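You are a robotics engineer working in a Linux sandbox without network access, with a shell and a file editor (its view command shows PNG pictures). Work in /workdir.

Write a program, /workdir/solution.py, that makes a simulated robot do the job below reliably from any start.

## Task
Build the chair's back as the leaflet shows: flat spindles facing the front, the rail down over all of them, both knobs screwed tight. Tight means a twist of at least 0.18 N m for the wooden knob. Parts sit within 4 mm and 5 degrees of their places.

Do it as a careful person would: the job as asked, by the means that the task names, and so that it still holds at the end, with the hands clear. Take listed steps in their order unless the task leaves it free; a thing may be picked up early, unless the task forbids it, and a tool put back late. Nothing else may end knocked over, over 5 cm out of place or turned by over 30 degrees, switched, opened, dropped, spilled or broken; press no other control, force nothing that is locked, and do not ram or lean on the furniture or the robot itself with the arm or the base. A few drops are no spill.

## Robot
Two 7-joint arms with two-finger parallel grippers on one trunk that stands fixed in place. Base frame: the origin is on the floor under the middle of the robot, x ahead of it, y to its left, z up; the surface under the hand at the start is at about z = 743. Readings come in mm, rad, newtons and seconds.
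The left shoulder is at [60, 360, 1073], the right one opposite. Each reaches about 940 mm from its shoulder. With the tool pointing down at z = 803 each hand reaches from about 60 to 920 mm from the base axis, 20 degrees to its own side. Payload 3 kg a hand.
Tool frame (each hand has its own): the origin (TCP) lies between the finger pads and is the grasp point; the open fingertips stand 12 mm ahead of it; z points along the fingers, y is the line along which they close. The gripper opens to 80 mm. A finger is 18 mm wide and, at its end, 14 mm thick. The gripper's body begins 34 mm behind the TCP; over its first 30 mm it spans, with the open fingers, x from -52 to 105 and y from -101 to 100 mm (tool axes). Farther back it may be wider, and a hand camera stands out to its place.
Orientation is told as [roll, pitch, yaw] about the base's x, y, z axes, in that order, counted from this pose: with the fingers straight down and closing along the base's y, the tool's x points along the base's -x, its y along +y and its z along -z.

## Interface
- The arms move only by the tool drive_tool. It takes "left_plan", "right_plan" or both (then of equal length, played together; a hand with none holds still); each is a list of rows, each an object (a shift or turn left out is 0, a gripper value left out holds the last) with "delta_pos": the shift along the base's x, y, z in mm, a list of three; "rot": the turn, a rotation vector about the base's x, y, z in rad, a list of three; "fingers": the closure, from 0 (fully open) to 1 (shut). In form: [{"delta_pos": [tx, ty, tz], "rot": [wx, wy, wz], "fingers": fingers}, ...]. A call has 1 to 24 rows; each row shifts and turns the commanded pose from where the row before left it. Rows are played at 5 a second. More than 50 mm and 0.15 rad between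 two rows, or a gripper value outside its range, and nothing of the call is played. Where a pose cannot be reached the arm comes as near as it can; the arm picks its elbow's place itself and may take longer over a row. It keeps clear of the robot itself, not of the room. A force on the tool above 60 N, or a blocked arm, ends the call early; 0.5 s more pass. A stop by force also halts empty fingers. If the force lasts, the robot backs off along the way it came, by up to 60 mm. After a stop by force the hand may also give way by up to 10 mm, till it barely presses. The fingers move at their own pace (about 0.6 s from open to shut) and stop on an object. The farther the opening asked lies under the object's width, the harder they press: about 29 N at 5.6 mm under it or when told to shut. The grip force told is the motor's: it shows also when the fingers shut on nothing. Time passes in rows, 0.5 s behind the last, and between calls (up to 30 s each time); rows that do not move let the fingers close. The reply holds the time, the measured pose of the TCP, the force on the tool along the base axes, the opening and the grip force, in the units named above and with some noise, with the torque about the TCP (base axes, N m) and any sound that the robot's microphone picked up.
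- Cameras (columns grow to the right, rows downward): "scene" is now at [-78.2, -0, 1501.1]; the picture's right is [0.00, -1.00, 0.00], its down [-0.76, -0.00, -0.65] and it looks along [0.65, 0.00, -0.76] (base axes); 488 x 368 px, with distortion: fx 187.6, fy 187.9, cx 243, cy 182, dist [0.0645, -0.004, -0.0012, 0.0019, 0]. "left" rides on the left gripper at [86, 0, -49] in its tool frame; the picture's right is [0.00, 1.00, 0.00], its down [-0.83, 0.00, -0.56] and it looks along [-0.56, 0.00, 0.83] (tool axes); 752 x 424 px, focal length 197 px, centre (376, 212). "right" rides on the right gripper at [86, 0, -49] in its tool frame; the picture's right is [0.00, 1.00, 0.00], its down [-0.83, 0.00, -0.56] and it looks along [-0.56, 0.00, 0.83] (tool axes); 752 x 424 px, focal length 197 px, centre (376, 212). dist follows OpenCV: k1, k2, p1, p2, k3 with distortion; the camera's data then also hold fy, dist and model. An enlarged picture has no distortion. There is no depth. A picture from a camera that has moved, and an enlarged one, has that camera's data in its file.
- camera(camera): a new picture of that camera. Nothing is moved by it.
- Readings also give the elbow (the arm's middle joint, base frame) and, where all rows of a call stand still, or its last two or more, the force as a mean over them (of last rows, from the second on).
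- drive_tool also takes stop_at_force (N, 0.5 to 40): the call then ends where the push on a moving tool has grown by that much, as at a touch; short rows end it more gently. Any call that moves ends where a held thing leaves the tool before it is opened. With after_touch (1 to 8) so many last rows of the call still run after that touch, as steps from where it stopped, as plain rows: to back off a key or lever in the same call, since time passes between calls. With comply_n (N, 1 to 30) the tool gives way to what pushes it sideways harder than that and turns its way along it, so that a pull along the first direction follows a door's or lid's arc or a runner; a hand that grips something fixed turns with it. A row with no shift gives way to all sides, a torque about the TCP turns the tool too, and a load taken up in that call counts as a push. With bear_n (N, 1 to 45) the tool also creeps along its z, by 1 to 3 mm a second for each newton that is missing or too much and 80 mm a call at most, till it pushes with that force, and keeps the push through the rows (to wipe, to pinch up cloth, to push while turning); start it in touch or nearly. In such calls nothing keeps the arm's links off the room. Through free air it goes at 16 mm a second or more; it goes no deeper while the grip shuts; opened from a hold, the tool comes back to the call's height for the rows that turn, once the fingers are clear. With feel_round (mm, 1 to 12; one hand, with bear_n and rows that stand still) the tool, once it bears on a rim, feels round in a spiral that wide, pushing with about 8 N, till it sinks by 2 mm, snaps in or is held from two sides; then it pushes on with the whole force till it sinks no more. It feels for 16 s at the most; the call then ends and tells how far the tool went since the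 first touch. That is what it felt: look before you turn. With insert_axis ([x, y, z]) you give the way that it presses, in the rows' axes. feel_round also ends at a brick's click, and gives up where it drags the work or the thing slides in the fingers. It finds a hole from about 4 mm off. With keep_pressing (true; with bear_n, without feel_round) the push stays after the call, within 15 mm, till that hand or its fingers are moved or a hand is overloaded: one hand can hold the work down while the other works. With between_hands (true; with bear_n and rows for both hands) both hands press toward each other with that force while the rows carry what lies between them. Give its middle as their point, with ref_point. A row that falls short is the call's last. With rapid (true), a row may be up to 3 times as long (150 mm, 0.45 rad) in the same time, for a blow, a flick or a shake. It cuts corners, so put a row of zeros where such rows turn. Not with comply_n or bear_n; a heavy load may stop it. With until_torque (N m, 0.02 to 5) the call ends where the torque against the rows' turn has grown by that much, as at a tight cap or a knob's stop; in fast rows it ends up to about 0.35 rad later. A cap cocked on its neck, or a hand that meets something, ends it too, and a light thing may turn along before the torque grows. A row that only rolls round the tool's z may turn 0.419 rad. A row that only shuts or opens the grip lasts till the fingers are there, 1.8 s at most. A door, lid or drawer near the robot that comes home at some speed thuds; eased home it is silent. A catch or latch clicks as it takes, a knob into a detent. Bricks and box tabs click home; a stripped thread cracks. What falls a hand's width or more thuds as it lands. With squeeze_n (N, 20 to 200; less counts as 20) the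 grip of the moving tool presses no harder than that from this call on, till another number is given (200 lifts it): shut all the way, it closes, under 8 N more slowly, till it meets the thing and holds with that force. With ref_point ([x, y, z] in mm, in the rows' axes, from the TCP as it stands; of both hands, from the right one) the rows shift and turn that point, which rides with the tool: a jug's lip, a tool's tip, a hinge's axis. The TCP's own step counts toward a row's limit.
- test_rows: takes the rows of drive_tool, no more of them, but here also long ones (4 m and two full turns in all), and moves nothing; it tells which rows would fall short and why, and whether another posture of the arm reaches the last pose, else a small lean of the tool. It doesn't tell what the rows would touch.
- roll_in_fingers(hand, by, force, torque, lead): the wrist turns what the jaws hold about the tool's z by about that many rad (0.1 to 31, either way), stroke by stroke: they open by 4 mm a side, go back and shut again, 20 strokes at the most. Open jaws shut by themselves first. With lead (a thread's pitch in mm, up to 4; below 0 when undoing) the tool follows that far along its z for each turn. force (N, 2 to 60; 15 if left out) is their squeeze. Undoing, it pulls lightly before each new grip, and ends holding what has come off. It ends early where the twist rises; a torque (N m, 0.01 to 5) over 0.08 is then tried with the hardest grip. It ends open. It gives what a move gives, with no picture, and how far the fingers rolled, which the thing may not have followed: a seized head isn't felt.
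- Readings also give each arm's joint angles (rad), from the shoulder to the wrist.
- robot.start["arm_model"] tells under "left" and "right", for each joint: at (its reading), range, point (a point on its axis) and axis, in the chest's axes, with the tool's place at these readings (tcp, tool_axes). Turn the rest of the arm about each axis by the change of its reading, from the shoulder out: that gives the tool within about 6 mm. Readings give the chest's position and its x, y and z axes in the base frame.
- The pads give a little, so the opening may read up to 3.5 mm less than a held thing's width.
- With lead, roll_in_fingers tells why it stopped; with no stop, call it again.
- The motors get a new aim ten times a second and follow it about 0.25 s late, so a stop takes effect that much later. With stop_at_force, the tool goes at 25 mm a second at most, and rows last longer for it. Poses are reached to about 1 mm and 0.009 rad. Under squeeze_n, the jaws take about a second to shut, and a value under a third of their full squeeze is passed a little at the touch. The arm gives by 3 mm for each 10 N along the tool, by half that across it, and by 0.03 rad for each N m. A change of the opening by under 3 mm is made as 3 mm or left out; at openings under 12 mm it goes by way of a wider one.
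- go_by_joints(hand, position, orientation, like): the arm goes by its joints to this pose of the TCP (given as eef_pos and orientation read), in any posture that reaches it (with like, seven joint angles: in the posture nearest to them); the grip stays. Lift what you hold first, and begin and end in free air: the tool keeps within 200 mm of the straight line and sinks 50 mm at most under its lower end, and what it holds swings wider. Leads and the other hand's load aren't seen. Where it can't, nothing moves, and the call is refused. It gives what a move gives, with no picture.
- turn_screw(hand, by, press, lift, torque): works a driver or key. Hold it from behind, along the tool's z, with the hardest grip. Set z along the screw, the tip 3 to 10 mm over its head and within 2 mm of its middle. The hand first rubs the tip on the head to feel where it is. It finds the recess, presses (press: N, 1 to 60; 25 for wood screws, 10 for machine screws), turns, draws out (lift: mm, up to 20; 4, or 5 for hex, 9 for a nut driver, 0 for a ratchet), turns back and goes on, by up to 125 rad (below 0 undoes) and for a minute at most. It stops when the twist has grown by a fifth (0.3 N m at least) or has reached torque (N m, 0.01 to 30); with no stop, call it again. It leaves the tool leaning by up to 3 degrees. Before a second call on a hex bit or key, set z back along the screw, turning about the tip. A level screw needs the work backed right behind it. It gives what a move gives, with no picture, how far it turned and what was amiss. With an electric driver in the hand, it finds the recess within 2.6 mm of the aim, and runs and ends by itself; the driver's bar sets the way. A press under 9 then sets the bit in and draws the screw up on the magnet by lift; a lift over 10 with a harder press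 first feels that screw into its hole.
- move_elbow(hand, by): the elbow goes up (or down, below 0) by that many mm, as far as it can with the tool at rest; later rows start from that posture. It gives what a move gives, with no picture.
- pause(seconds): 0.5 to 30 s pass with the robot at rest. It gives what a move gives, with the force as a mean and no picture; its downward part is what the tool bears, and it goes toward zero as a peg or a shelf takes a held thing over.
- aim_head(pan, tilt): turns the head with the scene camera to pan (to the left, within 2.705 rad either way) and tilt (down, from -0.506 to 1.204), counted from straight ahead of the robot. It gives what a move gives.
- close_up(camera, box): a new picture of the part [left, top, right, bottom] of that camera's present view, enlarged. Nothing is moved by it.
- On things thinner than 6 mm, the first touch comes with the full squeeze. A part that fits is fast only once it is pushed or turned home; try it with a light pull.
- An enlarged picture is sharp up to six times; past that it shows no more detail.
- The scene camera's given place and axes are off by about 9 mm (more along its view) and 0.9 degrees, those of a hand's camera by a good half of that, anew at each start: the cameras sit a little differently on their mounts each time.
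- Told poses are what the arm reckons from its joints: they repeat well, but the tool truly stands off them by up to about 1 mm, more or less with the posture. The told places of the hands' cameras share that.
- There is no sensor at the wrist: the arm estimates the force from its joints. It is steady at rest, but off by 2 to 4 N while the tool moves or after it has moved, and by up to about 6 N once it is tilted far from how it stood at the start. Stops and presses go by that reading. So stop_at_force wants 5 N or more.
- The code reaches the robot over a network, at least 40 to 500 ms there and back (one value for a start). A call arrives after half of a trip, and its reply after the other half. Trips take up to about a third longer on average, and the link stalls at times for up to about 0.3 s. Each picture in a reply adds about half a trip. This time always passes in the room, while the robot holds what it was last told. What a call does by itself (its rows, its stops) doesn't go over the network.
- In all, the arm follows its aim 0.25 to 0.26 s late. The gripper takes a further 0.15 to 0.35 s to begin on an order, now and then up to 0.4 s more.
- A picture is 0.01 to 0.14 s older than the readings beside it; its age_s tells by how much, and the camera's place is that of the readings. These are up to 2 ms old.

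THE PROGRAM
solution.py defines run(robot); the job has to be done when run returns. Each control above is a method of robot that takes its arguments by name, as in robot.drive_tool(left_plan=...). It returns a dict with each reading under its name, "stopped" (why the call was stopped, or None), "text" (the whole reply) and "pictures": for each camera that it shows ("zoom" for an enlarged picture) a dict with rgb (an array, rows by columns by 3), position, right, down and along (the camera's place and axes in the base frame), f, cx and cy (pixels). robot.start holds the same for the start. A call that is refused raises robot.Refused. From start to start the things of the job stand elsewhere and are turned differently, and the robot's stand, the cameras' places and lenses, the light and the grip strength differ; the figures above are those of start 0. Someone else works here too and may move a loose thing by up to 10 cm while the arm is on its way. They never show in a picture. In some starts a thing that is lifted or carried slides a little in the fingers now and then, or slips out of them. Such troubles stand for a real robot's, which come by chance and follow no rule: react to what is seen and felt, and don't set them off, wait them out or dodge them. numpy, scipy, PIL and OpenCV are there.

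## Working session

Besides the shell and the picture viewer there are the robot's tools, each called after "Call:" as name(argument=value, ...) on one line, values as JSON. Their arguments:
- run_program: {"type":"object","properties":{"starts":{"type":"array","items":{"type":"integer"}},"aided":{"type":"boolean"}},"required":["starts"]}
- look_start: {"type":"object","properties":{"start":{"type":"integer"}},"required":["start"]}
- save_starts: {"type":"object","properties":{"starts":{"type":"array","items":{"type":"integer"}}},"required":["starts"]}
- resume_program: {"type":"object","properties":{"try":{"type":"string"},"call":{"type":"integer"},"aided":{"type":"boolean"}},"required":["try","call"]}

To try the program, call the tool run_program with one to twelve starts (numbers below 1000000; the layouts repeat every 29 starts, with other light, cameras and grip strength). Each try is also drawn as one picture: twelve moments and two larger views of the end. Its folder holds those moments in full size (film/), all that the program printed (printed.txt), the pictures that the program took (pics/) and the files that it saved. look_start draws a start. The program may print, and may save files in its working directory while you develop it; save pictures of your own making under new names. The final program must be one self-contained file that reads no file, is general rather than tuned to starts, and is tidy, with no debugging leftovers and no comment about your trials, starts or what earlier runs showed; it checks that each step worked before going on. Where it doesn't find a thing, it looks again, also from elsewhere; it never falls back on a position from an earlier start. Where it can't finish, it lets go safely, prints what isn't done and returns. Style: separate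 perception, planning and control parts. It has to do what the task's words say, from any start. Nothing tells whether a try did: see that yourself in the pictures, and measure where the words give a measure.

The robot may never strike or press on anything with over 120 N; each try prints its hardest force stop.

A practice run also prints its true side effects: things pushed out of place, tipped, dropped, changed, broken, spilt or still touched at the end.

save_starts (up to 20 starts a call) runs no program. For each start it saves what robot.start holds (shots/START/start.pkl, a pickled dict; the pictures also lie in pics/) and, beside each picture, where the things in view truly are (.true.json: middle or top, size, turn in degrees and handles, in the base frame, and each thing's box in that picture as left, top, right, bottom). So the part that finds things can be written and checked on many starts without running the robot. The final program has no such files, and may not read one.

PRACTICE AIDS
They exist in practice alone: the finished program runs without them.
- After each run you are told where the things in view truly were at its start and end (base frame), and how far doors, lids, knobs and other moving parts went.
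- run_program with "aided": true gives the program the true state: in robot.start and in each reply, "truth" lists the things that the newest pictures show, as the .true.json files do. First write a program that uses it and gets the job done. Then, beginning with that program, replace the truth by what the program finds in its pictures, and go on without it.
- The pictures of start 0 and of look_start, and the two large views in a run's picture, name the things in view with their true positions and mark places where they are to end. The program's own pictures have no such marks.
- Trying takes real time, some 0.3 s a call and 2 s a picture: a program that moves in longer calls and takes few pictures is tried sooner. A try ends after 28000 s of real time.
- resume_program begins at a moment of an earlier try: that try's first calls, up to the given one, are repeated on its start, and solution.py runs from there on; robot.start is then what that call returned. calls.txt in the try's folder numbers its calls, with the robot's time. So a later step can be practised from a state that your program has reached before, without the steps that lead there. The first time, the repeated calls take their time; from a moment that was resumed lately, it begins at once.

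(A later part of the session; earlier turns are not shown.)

```bash
cd /workdir && ls -la . src dev && wc -l src/*.py && cat src/a_geometry.py src/b_shapes.py
```

```text
.:
total 72
drwxr-xr-x  9 agent agent  4096 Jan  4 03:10 .
drwxr-xr-x 22 root  root   4096 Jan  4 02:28 ..
drwxr-xr-x  2 agent agent  4096 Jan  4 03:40 dev
drwxr-xr-x  2 agent agent  4096 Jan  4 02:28 pics
drwxr-xr-x 22 agent agent  4096 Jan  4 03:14 runs
drwxr-xr-x 47 agent agent  4096 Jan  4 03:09 shots
-rw-r--r--  1 agent agent 34010 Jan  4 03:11 solution.py
drwxr-xr-x  2 agent agent  4096 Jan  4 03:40 src
drwxr-xr-x  3 agent agent  4096 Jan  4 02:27 start0
drwxr-xr-x  2 agent agent  4096 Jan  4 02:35 view

dev:
total 140
drwxr-xr-x 2 agent agent 4096 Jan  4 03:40 .
drwxr-xr-x 9 agent agent 4096 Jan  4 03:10 ..
-rw-r--r-- 1 agent agent  876 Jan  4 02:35 c1.py
-rw-r--r-- 1 agent agent 1628 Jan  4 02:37 c2.py
-rw-r--r-- 1 agent agent 1088 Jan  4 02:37 c3.py
-rw-r--r-- 1 agent agent 2271 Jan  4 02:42 c4.py
-rw-r--r-- 1 agent agent  861 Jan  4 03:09 c5.py
-rw-r--r-- 1 agent agent 1075 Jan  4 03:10 c6.py
-rw-r--r-- 1 agent agent 9295 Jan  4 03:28 cal.pkl
-rw-r--r-- 1 agent agent  406 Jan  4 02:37 cal0L.pkl
-rw-r--r-- 1 agent agent  398 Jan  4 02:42 cal0R.pkl
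-rw-r--r-- 1 agent agent 4932 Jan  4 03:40 ds.py
-rw-r--r-- 1 agent agent 1015 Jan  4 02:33 e1.py
-rw-r--r-- 1 agent agent 1388 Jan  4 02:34 e2.py
-rw-r--r-- 1 agent agent 1026 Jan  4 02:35 e3.py
-rw-r--r-- 1 agent agent 2841 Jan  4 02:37 e4.py
-rw-r--r-- 1 agent agent 1855 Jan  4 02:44 e5.py
-rw-r--r-- 1 agent agent 2184 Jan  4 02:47 e6.py
-rw-r--r-- 1 agent agent 3555 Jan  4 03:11 e7.py
-rw-r--r-- 1 agent agent 1492 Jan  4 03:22 f1.py
-rw-r--r-- 1 agent agent 3517 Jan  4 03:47 f2.py
-rw-r--r-- 1 agent agent  627 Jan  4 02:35 grid.py
-rw-r--r-- 1 agent agent 1132 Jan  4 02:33 lay.py
-rw-r--r-- 1 agent agent  492 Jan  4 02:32 mont.py
-rw-r--r-- 1 agent agent  459 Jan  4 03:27 p1.py
-rw-r--r-- 1 agent agent 1370 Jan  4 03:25 p2.py
-rw-r--r-- 1 agent agent  493 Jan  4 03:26 p3.py
-rw-r--r-- 1 agent agent 2027 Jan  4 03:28 p4.py
-rw-r--r-- 1 agent agent 1358 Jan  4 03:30 p5.py
-rwxr-xr-x 1 agent agent  276 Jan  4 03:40 par.sh
-rw-r--r-- 1 agent agent 3867 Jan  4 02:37 vis.py
-rw-r--r-- 1 agent agent 2557 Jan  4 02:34 xlib.py

src:
total 92
drwxr-xr-x 2 agent agent  4096 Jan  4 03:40 .
drwxr-xr-x 9 agent agent  4096 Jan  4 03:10 ..
-rw-r--r-- 1 agent agent  3195 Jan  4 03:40 a_geometry.py
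-rw-r--r-- 1 agent agent  8150 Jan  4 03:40 b_shapes.py
-rw-r--r-- 1 agent agent  4694 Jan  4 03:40 c1_view.py
-rw-r--r-- 1 agent agent 10907 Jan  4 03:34 c2_fit.py
-rw-r--r-- 1 agent agent  7677 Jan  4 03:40 c3_survey.py
-rw-r--r-- 1 agent agent  4138 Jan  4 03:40 d1_kin.py
-rw-r--r-- 1 agent agent  7447 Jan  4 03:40 d2_route.py
-rw-r--r-- 1 agent agent  4164 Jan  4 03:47 d3_world.py
-rw-r--r-- 1 agent agent  9281 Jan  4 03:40 d4_plan.py
-rw-r--r-- 1 agent agent  6030 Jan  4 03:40 e1_rig.py
  116 src/a_geometry.py
  195 src/b_shapes.py
   98 src/c1_view.py
  210 src/c2_fit.py
  146 src/c3_survey.py
   81 src/d1_kin.py
  143 src/d2_route.py
   87 src/d3_world.py
  176 src/d4_plan.py
  128 src/e1_rig.py
 1380 total
"""Builds the back of a chair: three flat and four round spindles, the top rail and two knobs.

The file has five parts: geometry and the shapes of the things, perception, planning,
control, and the job itself. Lengths are in mm, angles in rad, poses are 4 x 4 matrices.
"""
import heapq
import itertools
from dataclasses import dataclass, field, replace
from functools import cached_property

import cv2
import numpy as np
from scipy import ndimage
from scipy.optimize import least_squares
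from scipy.spatial.transform import Rotation

# ======================================================================================
# Geometry
# ======================================================================================

EX, EY, EZ = np.eye(3)
HANDS = ("left", "right")
SIDE = {"left": 1.0, "right": -1.0}
OTHER = {"left": "right", "right": "left"}


def skew(v):
    return np.array([[0.0, -v[2], v[1]], [v[2], 0.0, -v[0]], [-v[1], v[0], 0.0]])


def unit(v):
    v = np.asarray(v, float)
    return v / np.maximum(np.linalg.norm(v, axis=-1, keepdims=True), 1e-9)


def wrap(angle, period=2 * np.pi):
    return (angle + period / 2) % period - period / 2


def shift(*offset):
    """A pure translation, given as one vector or as three numbers."""
    pose = np.eye(4)
    pose[:3, 3] = np.ravel(offset)
    return pose


def turn(rotvec):
    """A pure rotation, given as a rotation vector."""
    pose = np.eye(4)
    pose[:3, :3] = cv2.Rodrigues(np.array(rotvec, float))[0]
    return pose


def rotvec_of(pose):
    return Rotation.from_matrix(pose[:3, :3]).as_rotvec()


def inverse(pose):
    out = np.eye(4)
    out[:3, :3] = pose[:3, :3].T
    out[:3, 3] = -pose[:3, 3] @ pose[:3, :3]
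    return out


def carry(pose, points):
    """Takes points from the frame of a pose into the frame that the pose is given in."""
    return np.asarray(points, float) @ pose[:3, :3].T + pose[:3, 3]


def bearing(v):
    return float(np.arctan2(v[1], v[0]))


def swing_to(axis):
    """The shortest rotation vector that takes z to the given direction."""
    across = np.array([-axis[1], axis[0], 0.0])
    if np.linalg.norm(across) < 1e-9:
        return np.pi * EX * (axis[2] < 0)
    return unit(across) * np.arctan2(np.linalg.norm(across), axis[2])


def yaw_and_lean(pose):
    """Splits a rotation into turn(yaw * z) @ turn(lean), with lean about a level axis."""
    lean = -swing_to(pose[2, :3])
    return bearing((pose @ turn(-lean))[:3, 0]), lean


def tilt_of(pose):
    return float(np.arccos(np.clip(pose[2, 2], -1, 1)))


def upright(position, yaw=0.0):
    return shift(position) @ turn(yaw * EZ)


def raised(pose, height):
    return shift(height * EZ) @ pose


def gap_between(a, b):
    """The distance and the angle between two poses."""
    return float(np.linalg.norm(a[:3, 3] - b[:3, 3])), float(np.linalg.norm(rotvec_of(inverse(a) @ b)))


def corners(low, high):
    return np.array(list(itertools.product(*zip(low, high))), float)


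def ring(radius, height=0.0, count=24):
    angle = np.linspace(0, 2 * np.pi, count, endpoint=False)
    return np.c_[radius * np.cos(angle), radius * np.sin(angle), np.full(count, float(height))]


FINGERS_DOWN = turn(np.pi * EY)


# ======================================================================================
# The shapes of the things
# ======================================================================================

SPINDLES, SPINDLE_DEPTH = ("flat", "round"), 24.0
SEAT_THICKNESS, HOLE_RADIUS = 34.0, 6.9
SHOULDER_HEIGHT, STUD_HEIGHT = 150.0, 199.0
RAIL_HEIGHT, RAIL_WIDTH = 36.0, 26.0
THREAD_PITCH, THREAD_LENGTH, KNOB_GRIP = 1.0, 6.5, 18.5
BLOCK_HEIGHT, BLOCK_DEPTH = 35.0, 25.0
TABLE_HEIGHT = 743.0  # nominal; the true height follows from the seat once it is seen
ROUND_PROFILE = [(0, 4.3), (2.5, 5.8), (25, 5.8), (45, 8.3), (60, 9.3), (85, 6.1), (92, 7.8), (100, 5.7),
                 (165, 4.5), (183, 4.5), (188.7, 2.3)]


def back_curve(x):
    """Points of the bow that holes, posts and rail follow; x runs along it, y to the rear."""
    x = np.asarray(x, float)
    return np.stack([x, -41.0 * (x / 178.0) ** 2, 0 * x], -1)


HOLES = back_curve(44.0 * np.arange(-3, 4))
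POSTS = back_curve([-178.0, 178.0])
HOLE_KINDS = ("round", "flat", "round", "flat", "round", "flat", "round")
BLOCK_SLOTS = np.outer(48.0 * np.arange(-3, 4), EX)
SEAT_MIDDLE = np.array([0.0, -155.0, 0.0])


@dataclass
class Shape:
    """For the cameras: bodies made of convex pieces, and hole mouths, traced every `grain` mm.
    For collisions: rounded boxes where it stands still, and balls where it is carried."""
    bodies: list
    boxes: list
    balls: np.ndarray = None
    mouths: list = field(default_factory=list)
    grain: float = 2.0

    @cached_property
    def pieces(self):
        return sum(self.bodies, [])

    @cached_property
    def points(self):
        return np.vstack(self.pieces)

    @cached_property
    def middle(self):
        return (self.points.min(0) + self.points.max(0)) / 2


def turned(profile, at=(0.0, 0.0, 0.0)):
    """The convex pieces of a turned part, from its (height, radius) profile."""
    return [np.vstack([ring(r0, z0), ring(r1, z1)]) + at
            for (z0, r0), (z1, r1) in zip(profile, profile[1:]) if z1 > z0]


def box(low, high, radius=0.0, frame=np.eye(4)):
    low, high = np.array(low, float), np.array(high, float)
    return frame @ shift((low + high) / 2), (high - low) / 2 - radius, radius


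def box_corners(frame, half, radius):
    return carry(frame, corners(-half - radius, half + radius))


def moved_boxes(pose, boxes):
    return [(pose @ frame, half, radius) for frame, half, radius in boxes]


def rod(radius, foot, top, at=(0.0, 0.0, 0.0)):
    return box((-radius, -radius, foot), (radius, radius, top), 0.8 * min(radius, (top - foot) / 2), shift(at))


def ball_grid(xs, ys, zs, radius):
    return np.array([(*centre, radius) for centre in itertools.product(xs, ys, zs)], float)


def round_spindle_shape():
    heights = np.arange(5.0, 186, 7.5)
    balls = np.c_[0 * heights, 0 * heights, heights, np.interp(heights, *np.array(ROUND_PROFILE).T)]
    return Shape([turned(ROUND_PROFILE)], [rod(9.3, 0, 100), rod(5.5, 100, 189)], balls)


def flat_spindle_shape():
    outline = [(5.8, 60), (16.2, 126), (6, 154.5)]
    paddle = np.array([(side * (x - inset), y, z) for x, z in outline for side in (-1, 1)
                       for inset, y in ((1, -5.3), (0, -4.3), (0, 4.3), (1, 5.3))])
    pieces = turned([(0, 4.3), (2.5, 5.8), (62, 5.8)]) + [paddle] + turned([(154, 4.5), (183, 4.5), (188.7, 2.3)])
    balls = np.vstack([ball_grid([0], [0], np.arange(5.0, 186, 7.5), 5.5),
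                       ball_grid([-10, 10], [0], [120, 128], 6), ball_grid([-5, 5], [0], [90, 105, 140], 6)])
    return Shape([pieces], [rod(5.8, 0, 189), box((-16, -6, 75), (16, 6, 150), 5)], balls)


def seat_shape():
    x = np.linspace(-188, 188, 25)
    flank = [(205, -41), (210, -150), (209, -195), (204, -298), (188, -328)]
    outline = np.vstack([back_curve(x)[:, :2] + (0, 28.6), flank, np.array(flank) * (-1, 1)])
    bodies = [[np.vstack([np.c_[outline, np.full(len(outline), z)] for z in (0.5 - SEAT_THICKNESS, -2.0)])]]
    boxes = [box((-210, -329, -SEAT_THICKNESS), (210, -30, 0)), box((-170, -30, -SEAT_THICKNESS), (170, 5, 0)),
             box((-110, 0, -SEAT_THICKNESS), (110, 29, 0))]
    post = [(0, 12), (6, 12), (13, 8.3), (30, 14.8), (48, 16), (72, 9.5), (80, 12.5), (88, 8.8), (150, 11.8),
            (150, 5.3), (183.5, 5.3), (185, 4.3), (185, 2.9), (197, 2.9), (198.3, 1.9)]
    for at in POSTS:
        bodies.append(turned(post, at))
        boxes += [rod(16, 0, 85, at), rod(12, 85, 150, at), rod(5.5, 150, STUD_HEIGHT, at)]
    return Shape(bodies, boxes, mouths=[(at, HOLE_RADIUS) for at in HOLES], grain=3.5)


def rail_shape():
    section = [(0, y * side, z) for side in (-1, 1) for y, z in ((12, 0), (13, 1), (13, 34.5), (11.3, 36))]
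    spine = back_curve(np.linspace(-199.5, 199.5, 21))
    pieces = [np.vstack([a + section, b + section]) for a, b in zip(spine, spine[1:])]
    boxes = [box((0, -13, 0), (np.linalg.norm(b - a), 13, RAIL_HEIGHT), 0, upright(a, bearing(b - a)))
             for a, b in zip(spine[::2], spine[2::2])]
    balls = np.vstack([np.c_[back_curve(np.linspace(-188, 188, 30)) + z * EZ, np.full(30, 13.0)] for z in (13, 23)])
    return Shape([pieces], boxes, balls, [(at + RAIL_HEIGHT * EZ, 5.8) for at in POSTS], 4.0)


def knob_shape():
    profile = [(0, 11.2), (3, 11.2), (5.5, 9), (13, 15.4), (21, 14.4), (28, 5)]
    return Shape([turned(profile)], [rod(15.5, 0, 28)], ball_grid([0], [0], [14], 15), grain=1.0)


def block_shape():
    low, high = (-175, -30, -BLOCK_HEIGHT), (175, 30, 0)
    return Shape([[corners(low, high)]], [box(low, high)])


SHAPES = {"round": round_spindle_shape(), "flat": flat_spindle_shape(), "seat": seat_shape(),
          "rail": rail_shape(), "knob": knob_shape(), "block": block_shape()}

# The ways in which each kind can rest on a level top, as the direction in its own frame that points up.
WAYS_UP = {"seat": [EZ], "block": [EZ], "rail": [EZ, EY, -EY, -EZ],
           "knob": [EZ, unit((0, 1, 0.32)), unit((0, 1, -0.12)), unit((0, 1, -1.34)), -EZ],
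           "round": [unit((0, 1, -0.039))], "flat": [EY, unit((1, 0, 0.084))]}


def resting(kind, up, spot, yaw):
    """The pose of a thing that rests on a level top with its middle above `spot`."""
    attitude = turn(yaw * EZ) @ turn(-swing_to(up))
    middle = carry(attitude, SHAPES[kind].middle)
    return shift(np.asarray(spot) - (*middle[:2], carry(attitude, SHAPES[kind].points)[:, 2].min())) @ attitude


PALM_BALLS = np.vstack([
    ball_grid([-8, 8], np.linspace(-86, 86, 15), [-50], 16),
    ball_grid([-15, 15], np.linspace(-86, 86, 11), [-68, -92], 17),
    [(92, 0, -61, 28), (55, 0, -86, 16), (-40, -10, -58, 16), (-40, 10, -58, 16), (10, -65, -135, 32)]])


def finger_balls(opening):
    """Balls that cover both fingers, in the tool's frame."""
    one = np.vstack([ball_grid([-6, 0, 6], [3, 11.5], [-2, 9], 3), ball_grid([-4, 4], [13], [-11], 6),
                     ball_grid([-4, 4], [17], [-20, -30], 7)]) + (0, opening / 2, 0, 0)
    return np.vstack([one, one * (1, -1, 1, 1)])


def hand_boxes(opening):
    """The parts of the hand that can hide things from a camera, in the tool's frame."""
    out = opening / 2
    finger = [((-9.5, out - 0.5, -7), (9.5, out + 15, 13)), ((-11, out + 7, -38), (11, out + 27, -7))]
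    return [box(low, high, 0, turn(angle * EZ)) for low, high in finger for angle in (0, np.pi)] + [
        box((-31, -104, -110), (31, 104, -35))]


@dataclass(eq=False)
class Thing:
    """A thing of the job. Its state is "loose", "standing" (in some hole), "held", "fitted" or "tight";
    `base` is the thing that bears it, and `place` the number of the hole or post."""
    kind: str
    pose: np.ndarray
    state: str = "loose"
    base: "Thing" = None
    place: int = None

    @property
    def shape(self):
        return SHAPES[self.kind]

    @property
    def points(self):
        return carry(self.pose, self.shape.points)

    @property
    def middle(self):
        return carry(self.pose, self.shape.middle)

    def pieces(self):
        return [carry(self.pose, piece) for piece in self.shape.pieces]

    def boxes(self):
        return moved_boxes(self.pose, self.shape.boxes)
```

```bash
cd /workdir && cat src/c1_view.py src/c2_fit.py
```

```text
# ======================================================================================
# Perception
# ======================================================================================


class View:
    """A picture with the camera that took it. `mount` corrects the camera's told pose;
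    `blinds` are boxes around the parts of the robot that may be in the way."""

    def __init__(self, camera, told, focal, centre, rgb, mount=np.eye(4), blinds=()):
        self.camera, self.told, self.focal, self.rgb = camera, told, focal, rgb
        self.centre = np.asarray(centre, float)
        self.pose = told @ mount
        self.blinds = list(blinds)

    @property
    def eye(self):
        return self.pose[:3, 3]

    @cached_property
    def tones(self):
        """Lightness, warmth and redness as logarithms, in which contrasts do not depend on the light."""
        red, green, blue = cv2.split(np.log(cv2.GaussianBlur(self.rgb.astype(np.float32), (0, 0), 0.7) + 14))
        return cv2.merge([(red + green) / 2, red - blue, 1.5 * (red - green)])

    def depth(self, points):
        return (np.asarray(points) - self.eye) @ self.pose[:3, 2]

    def project(self, points):
        local = (np.asarray(points, float) - self.eye) @ self.pose[:3, :3]
        return self.centre + self.focal * local[..., :2] / np.maximum(local[..., 2:], 5.0)

    def contains(self, pixels, border=2.0):
        size = np.array(self.rgb.shape[1::-1])
        return np.all((pixels >= border) & (pixels <= size - 1 - border), -1)

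    def sees(self, points, boxes=()):
        """Which points are in the picture, with neither the robot nor one of the boxes before them."""
        seen = self.contains(self.project(points), 4.0) & (self.depth(points) > 15)
        boxes = self.blinds + list(boxes)
        if boxes and seen.any():
            seen[seen] = ~hidden_from(self.eye, points[seen], boxes)
        return seen

    def cover(self, solids):
        """The mask of the pixels that convex solids, given by their corners, take up."""
        mask = np.zeros(self.rgb.shape[:2], np.uint8)
        for solid in solids:
            if self.depth(solid).max() > 5:
                hull = cv2.convexHull(np.rint(np.clip(self.project(solid), -2e4, 2e4) * 16).astype(np.int32))
                cv2.fillConvexPoly(mask, hull, 1, shift=4)
        return mask


def hidden_from(eye, points, boxes):
    """Which points have one of the boxes between them and the eye."""
    frames = np.array([frame for frame, _, _ in boxes])
    halves = np.array([half + radius for _, half, radius in boxes])
    rays, centres = points - eye, frames[:, :3, 3] - eye
    n, k = np.nonzero((unit(rays) @ centres.T) ** 2 > (centres ** 2 - halves ** 2).sum(1))
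    local = np.einsum("ni,nij->jn", rays[n], frames[k, :3, :3]) + 1e-9
    middle, width = np.einsum("ki,kij->jk", centres, frames[:, :3, :3])[:, k] / local, halves[k].T / np.abs(local)
    enter, leave = np.maximum.reduce(list(middle - width)), np.minimum.reduce(list(middle + width))
    return np.bincount(n[(enter < leave) & (enter > 0) & (enter < 0.995)], minlength=len(points)) > 0


def read_at(image, pixels):
    pixels = pixels.astype(np.float32)
    return cv2.remap(image, pixels[..., 0], pixels[..., 1], cv2.INTER_LINEAR, borderMode=cv2.BORDER_REPLICATE)


def told_pose(picture):
    pose = shift(picture["position"])
    axes = np.stack([picture["right"], picture["down"], picture["along"]], 1)
    pose[:3, :3] = Rotation.from_matrix(axes).as_matrix()
    return pose


def stitch(pictures):
    """Joins enlarged pictures from one camera pose: the focal length, the centre and the picture."""
    focal = pictures[0]["f"]
    scales = [focal / picture["f"] for picture in pictures]
    centres = np.array([(picture["cx"] - 0.5, picture["cy"] - 0.5) for picture in pictures]) * np.c_[scales]
    if len(pictures) == 1:
        return focal, centres[0], pictures[0]["rgb"]
    centre = centres.max(0)
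    size = tuple(int(n) for n in centre - centres.min(0) + pictures[0]["rgb"].shape[1::-1])
    total, weight = np.zeros((*size[::-1], 3), np.float32), np.zeros((*size[::-1], 1), np.float32)
    for picture, scale, own in zip(pictures, scales, centres):
        placing = np.c_[scale * np.eye(2), centre - own]
        tile = cv2.warpAffine(picture["rgb"].astype(np.float32), placing, size)
        share = cv2.warpAffine(np.ones(picture["rgb"].shape[:2], np.float32), placing, size)[..., None]
        if (share * weight).sum() > 100:
            tile *= (total * share).sum((0, 1)) / np.maximum((tile * weight).sum((0, 1)), 1.0)
        total, weight = total + tile, weight + share
    return focal, centre, total / np.maximum(weight, 1e-3)


@dataclass
class Outline:
    """Points where a thing's edge should show in a view, with the edge's normals in the picture."""
    view: View
    points: np.ndarray
    normals: np.ndarray

    def edges(self, reach, count):
        """Offsets along the normals (pixels), and how clearly an edge of the right slant shows there (0 to 1)."""
        step = (np.zeros(len(self.points)) + reach)[:, None] / count
        offsets = step * np.arange(-count, count + 1)
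        normals, width = self.normals[:, None], np.maximum(0.6 * step, 1.0)[..., None]
        line = self.view.project(self.points)[:, None] + offsets[..., None] * normals
        a, b, c, d = (read_at(self.view.tones, line + width * (out * normals + along * normals[..., ::-1] * (1, -1)))
                      for out in (1, -1) for along in (1, -1))
        contrast = np.maximum(np.linalg.norm(a + b - c - d, axis=-1) - 0.8 * np.linalg.norm(a - b + c - d, axis=-1), 0)
        return offsets, contrast / (contrast + 0.2) * self.view.contains(line)

    def nearest_edges(self, reach):
        """The offset and the clarity of the likeliest edge within `reach` pixels of each point."""
        offsets, clarity = self.edges(reach, 20)
        best = np.argmax(clarity * np.exp(-np.linspace(-1, 1, 41) ** 2)
                         * (clarity >= ndimage.maximum_filter1d(clarity, 5, mode="constant", cval=1.0)), 1)
        rows = np.arange(len(best))
        near = np.clip(best[:, None] + np.arange(-3, 4), 0, 40)
        weight = np.maximum(clarity[rows[:, None], near] - 0.85 * clarity[rows, best][:, None], 1e-6)
        return (offsets[rows[:, None], near] * weight).sum(1) / weight.sum(1), clarity[rows, best] * (best > 0)

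    def tolerance(self):
        """How many pixels a found edge may be off a well fitted outline."""
        return 0.7 + 0.3 * self.view.focal / self.view.depth(self.points)

    def rates(self, motions):
        """How far each point goes along its normal under each of some small motions."""
        pixels = self.view.project(self.points)
        return np.stack([((self.view.project(carry(motion, self.points)) - pixels) * self.normals).sum(1)
                         for motion in motions], 1)


def along_hull(view, solid, spacing):
    """Evenly spaced points on the border of a convex solid's picture, with their outward normals."""
    order = cv2.convexHull(view.project(solid).astype(np.float32), returnPoints=False).ravel()
    loop = solid[np.r_[order, order[0]]]
    sides, depths = np.diff(view.project(loop), axis=0), view.depth(loop)
    marks = np.r_[0, np.cumsum(np.linalg.norm(sides, axis=1) * np.sqrt(depths[1:] * depths[:-1]) / view.focal)]
    at = np.arange(spacing / 2, marks[-1], spacing)
    side = np.searchsorted(marks, at) - 1
    share = ((at - marks[side]) / np.diff(marks)[side])[:, None]
    return loop[side] * (1 - share) + loop[side + 1] * share, unit(sides[side, ::-1] * (1, -1))


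def outline_of(thing, view, others=()):
    """The visible silhouette and hole mouths of a thing; None if next to nothing of it is in view."""
    parts = []
    for body in thing.shape.bodies:
        pieces = [carry(thing.pose, piece) for piece in body]
        borders = [along_hull(view, piece, thing.shape.grain * max(1, np.ptp(piece, axis=0).max() / 180))
                   for piece in pieces if view.depth(piece).min() > 8]
        if borders:
            points, normals = map(np.vstack, zip(*borders))
            outside = read_at(view.cover(pieces), (view.project(points) + 1.8 * normals)[None])[0] == 0
            parts.append((points[outside], normals[outside]))
    for centre, radius in thing.shape.mouths:
        mouth = carry(thing.pose, centre + ring(radius))
        if view.depth(mouth).min() > 8 and unit(view.eye - mouth[0]) @ thing.pose[:3, 2] > 0.25:
            parts.append(along_hull(view, mouth, 1.3))
    if not parts:
        return None
    points, normals = map(np.vstack, zip(*parts))
    seen = view.sees(points, [part for other in others if other is not thing for part in other.boxes()])
    return Outline(view, points[seen], normals[seen]) if seen.sum() >= 8 else None


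@dataclass
class Play:
    """How far a pose may be off: typical shifts along, and turns about, the axes of a frame."""
    frame: np.ndarray
    shifts: tuple
    turns: tuple

    def motion(self, amounts):
        return self.frame @ shift(amounts[:3] * self.shifts) @ turn(amounts[3:] * self.turns) @ inverse(self.frame)

    def rates(self, outlines, amounts):
        back = inverse(self.motion(amounts))
        motions = [self.motion(amounts + 0.01 * one) @ back for one in np.eye(6)]
        return 100 * np.vstack([outline.rates(motions) for outline in outlines])


@dataclass
class Fit:
    """A fitted thing, the share of its outline that the pictures bear out, and how many points that is."""
    thing: Thing
    match: float = 0.0
    count: int = 0


def importance(rates):
    """Weights, summing to one, that favour the few points which alone tell of some motion, such as a rod's ends."""
    leverage = (rates @ np.linalg.inv(rates.T @ rates + 20 * np.eye(6)) * rates).sum(1)
    weights = 1 + np.minimum(leverage / (leverage.mean() + 1e-9), 6)
    return weights / weights.sum()


def best_guess(outlines, rates, amounts, spread, rng):
    """Tries many changes of the amounts, ever more finely; gives the one that puts most points on edges."""
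    steps = 40
    reach = 2.4 * spread * np.linalg.norm(rates, axis=1) + 4
    parts = np.split(reach, np.cumsum([len(outline.points) for outline in outlines])[:-1])
    clarity = np.vstack([outline.edges(part, steps)[1] for outline, part in zip(outlines, parts)])
    tolerance = np.concatenate([outline.tolerance() for outline in outlines])
    some = np.searchsorted(np.cumsum(importance(rates / tolerance[:, None])), np.arange(0.5, 250) / 250)
    clarity = np.pad(clarity[some], ((0, 0), (1, 1))).astype(np.float32)
    slopes = (rates * steps / reach[:, None])[some].T.astype(np.float32)
    starts = np.arange(len(some)) * clarity.shape[1]
    leaders = np.zeros((1, 6))
    for width, blur, keep in ((1.0, 3.0, 60), (0.35, 2.0, 30), (0.16, 1.2, 12), (0.08, 0.8, 4), (0.04, 0.7, 1)):
        tries = np.vstack([leaders, leaders[rng.integers(len(leaders), size=600)]
                           + spread * width * rng.normal(size=(600, 6))])
        soft = ndimage.gaussian_filter1d(ndimage.maximum_filter1d(clarity, 2 * int(blur) + 1), blur, mode="constant")
        bins = np.clip(tries.astype(np.float32) @ slopes + (steps + 1.5), 0, 2 * steps + 2).astype(np.intp)
        score = soft.take(bins + starts).mean(1) - 0.003 * ((amounts + tries) ** 2).sum(1)
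        leaders = tries[np.argsort(-score)[:keep]]
    return leaders[0]


def settle(thing, views, play, others, amounts, rng):
    """One search from the given amounts of play: coarse guesses first, then robust least squares."""
    free = np.r_[play.shifts, play.turns] > 0
    amounts = amounts * free
    for spread in (1.0, 0.3, 0, 0, 0, 0, 0):
        moved = replace(thing, pose=play.motion(amounts) @ thing.pose)
        outlines = [outline for outline in (outline_of(moved, view, others) for view in views) if outline]
        if not outlines:
            return Fit(thing)
        rates = play.rates(outlines, amounts)
        tolerance = np.concatenate([outline.tolerance() for outline in outlines])
        if spread > 0:
            if spread * np.percentile(np.linalg.norm(rates, axis=1) / tolerance, 90) > 1:
                amounts = amounts + free * best_guess(outlines, rates, amounts, spread, rng)
            continue
        found = [outline.nearest_edges(3.5 * outline.tolerance()) for outline in outlines]
        offsets, clarity = map(np.concatenate, zip(*found))
        offsets, rates, change = offsets / tolerance, rates / tolerance[:, None], np.zeros(6)
        for _ in range(6):
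            weight = clarity / (1 + (offsets - rates @ change) ** 2) ** 2
            change = np.linalg.solve((rates.T * weight) @ rates + np.eye(6), (rates.T * weight) @ offsets - amounts)
        amounts = amounts + change
        if np.abs(rates @ change).max() < 0.2:
            break
    borne_out = np.clip(clarity / 0.15 - 1, 0, 1) / (1 + ((offsets - rates @ change) / 1.3) ** 4)
    match = float(borne_out @ importance(rates)) * len(rates) / (len(rates) + 8)
    return Fit(replace(thing, pose=play.motion(amounts) @ thing.pose), match, len(rates))


def fit(thing, views, play, others=(), tries=4):
    """Moves a thing within its play until its outline lies on the edges in the views."""
    rng = np.random.default_rng(0)
    others = [other for other in others if other is not thing]
    starts = [np.zeros(6)] + [sign * start for start in rng.uniform(0.5, 1.0, (tries, 6)) * rng.choice([-1, 1], (tries, 6))
                              for sign in (1, -1)]
    return best(settle(thing, views, play, others, start, rng) for start in starts[:tries])


def best(fits):
    return max(fits, key=lambda one: one.match)


class Sighting:
    """The edges that bear out a fit in one view: points of the thing, and the lines they were seen on."""

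    def __init__(self, view, fitted):
        self.view = view
        outline = outline_of(fitted.thing, view)
        tolerance = outline.tolerance()
        offsets, clarity = outline.nearest_edges(3.5 * tolerance)
        good = (clarity > 0.25) & (np.abs(offsets) < 1.5 * tolerance)
        self.points = carry(inverse(fitted.thing.pose), outline.points[good])
        self.pixels = (view.project(outline.points) + offsets[:, None] * outline.normals)[good]
        self.normals = (outline.normals / tolerance[:, None])[good]

    def misses(self, pose):
        return ((self.view.project(carry(pose, self.points)) - self.pixels) * self.normals).sum(1)


def calibrate(seat, sightings):
    """Finds the cameras' mounts from sightings of the seat.

    Corrects the seat's pose and the views; gives the mounts and the error that is left."""
    cameras = sorted({sighting.view.camera for sighting in sightings})
    spreads = np.r_[30, 30, 30, 0.2, np.tile([6, 6, 6, 0.015, 0.015, 0.015], len(cameras))]
    first_guess = seat.pose

    def adopt(amounts):
        values = amounts * spreads
        mounts = {camera: shift(own[:3]) @ turn(own[3:]) for camera, own in zip(cameras, values[4:].reshape(-1, 6))}
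        for view in (sighting.view for sighting in sightings):
            view.pose = view.told @ mounts[view.camera]
        seat.pose = first_guess @ upright(values[:3], values[3])
        return mounts

    def misses(amounts):
        adopt(amounts)
        return np.concatenate([sighting.misses(seat.pose) for sighting in sightings] + [amounts])

    rough = least_squares(misses, np.zeros(len(spreads)), ftol=1e-3)
    final = least_squares(misses, rough.x, loss="soft_l1", ftol=1e-5)
    return adopt(final.x), float(np.sqrt(np.mean(final.fun ** 2)))
```

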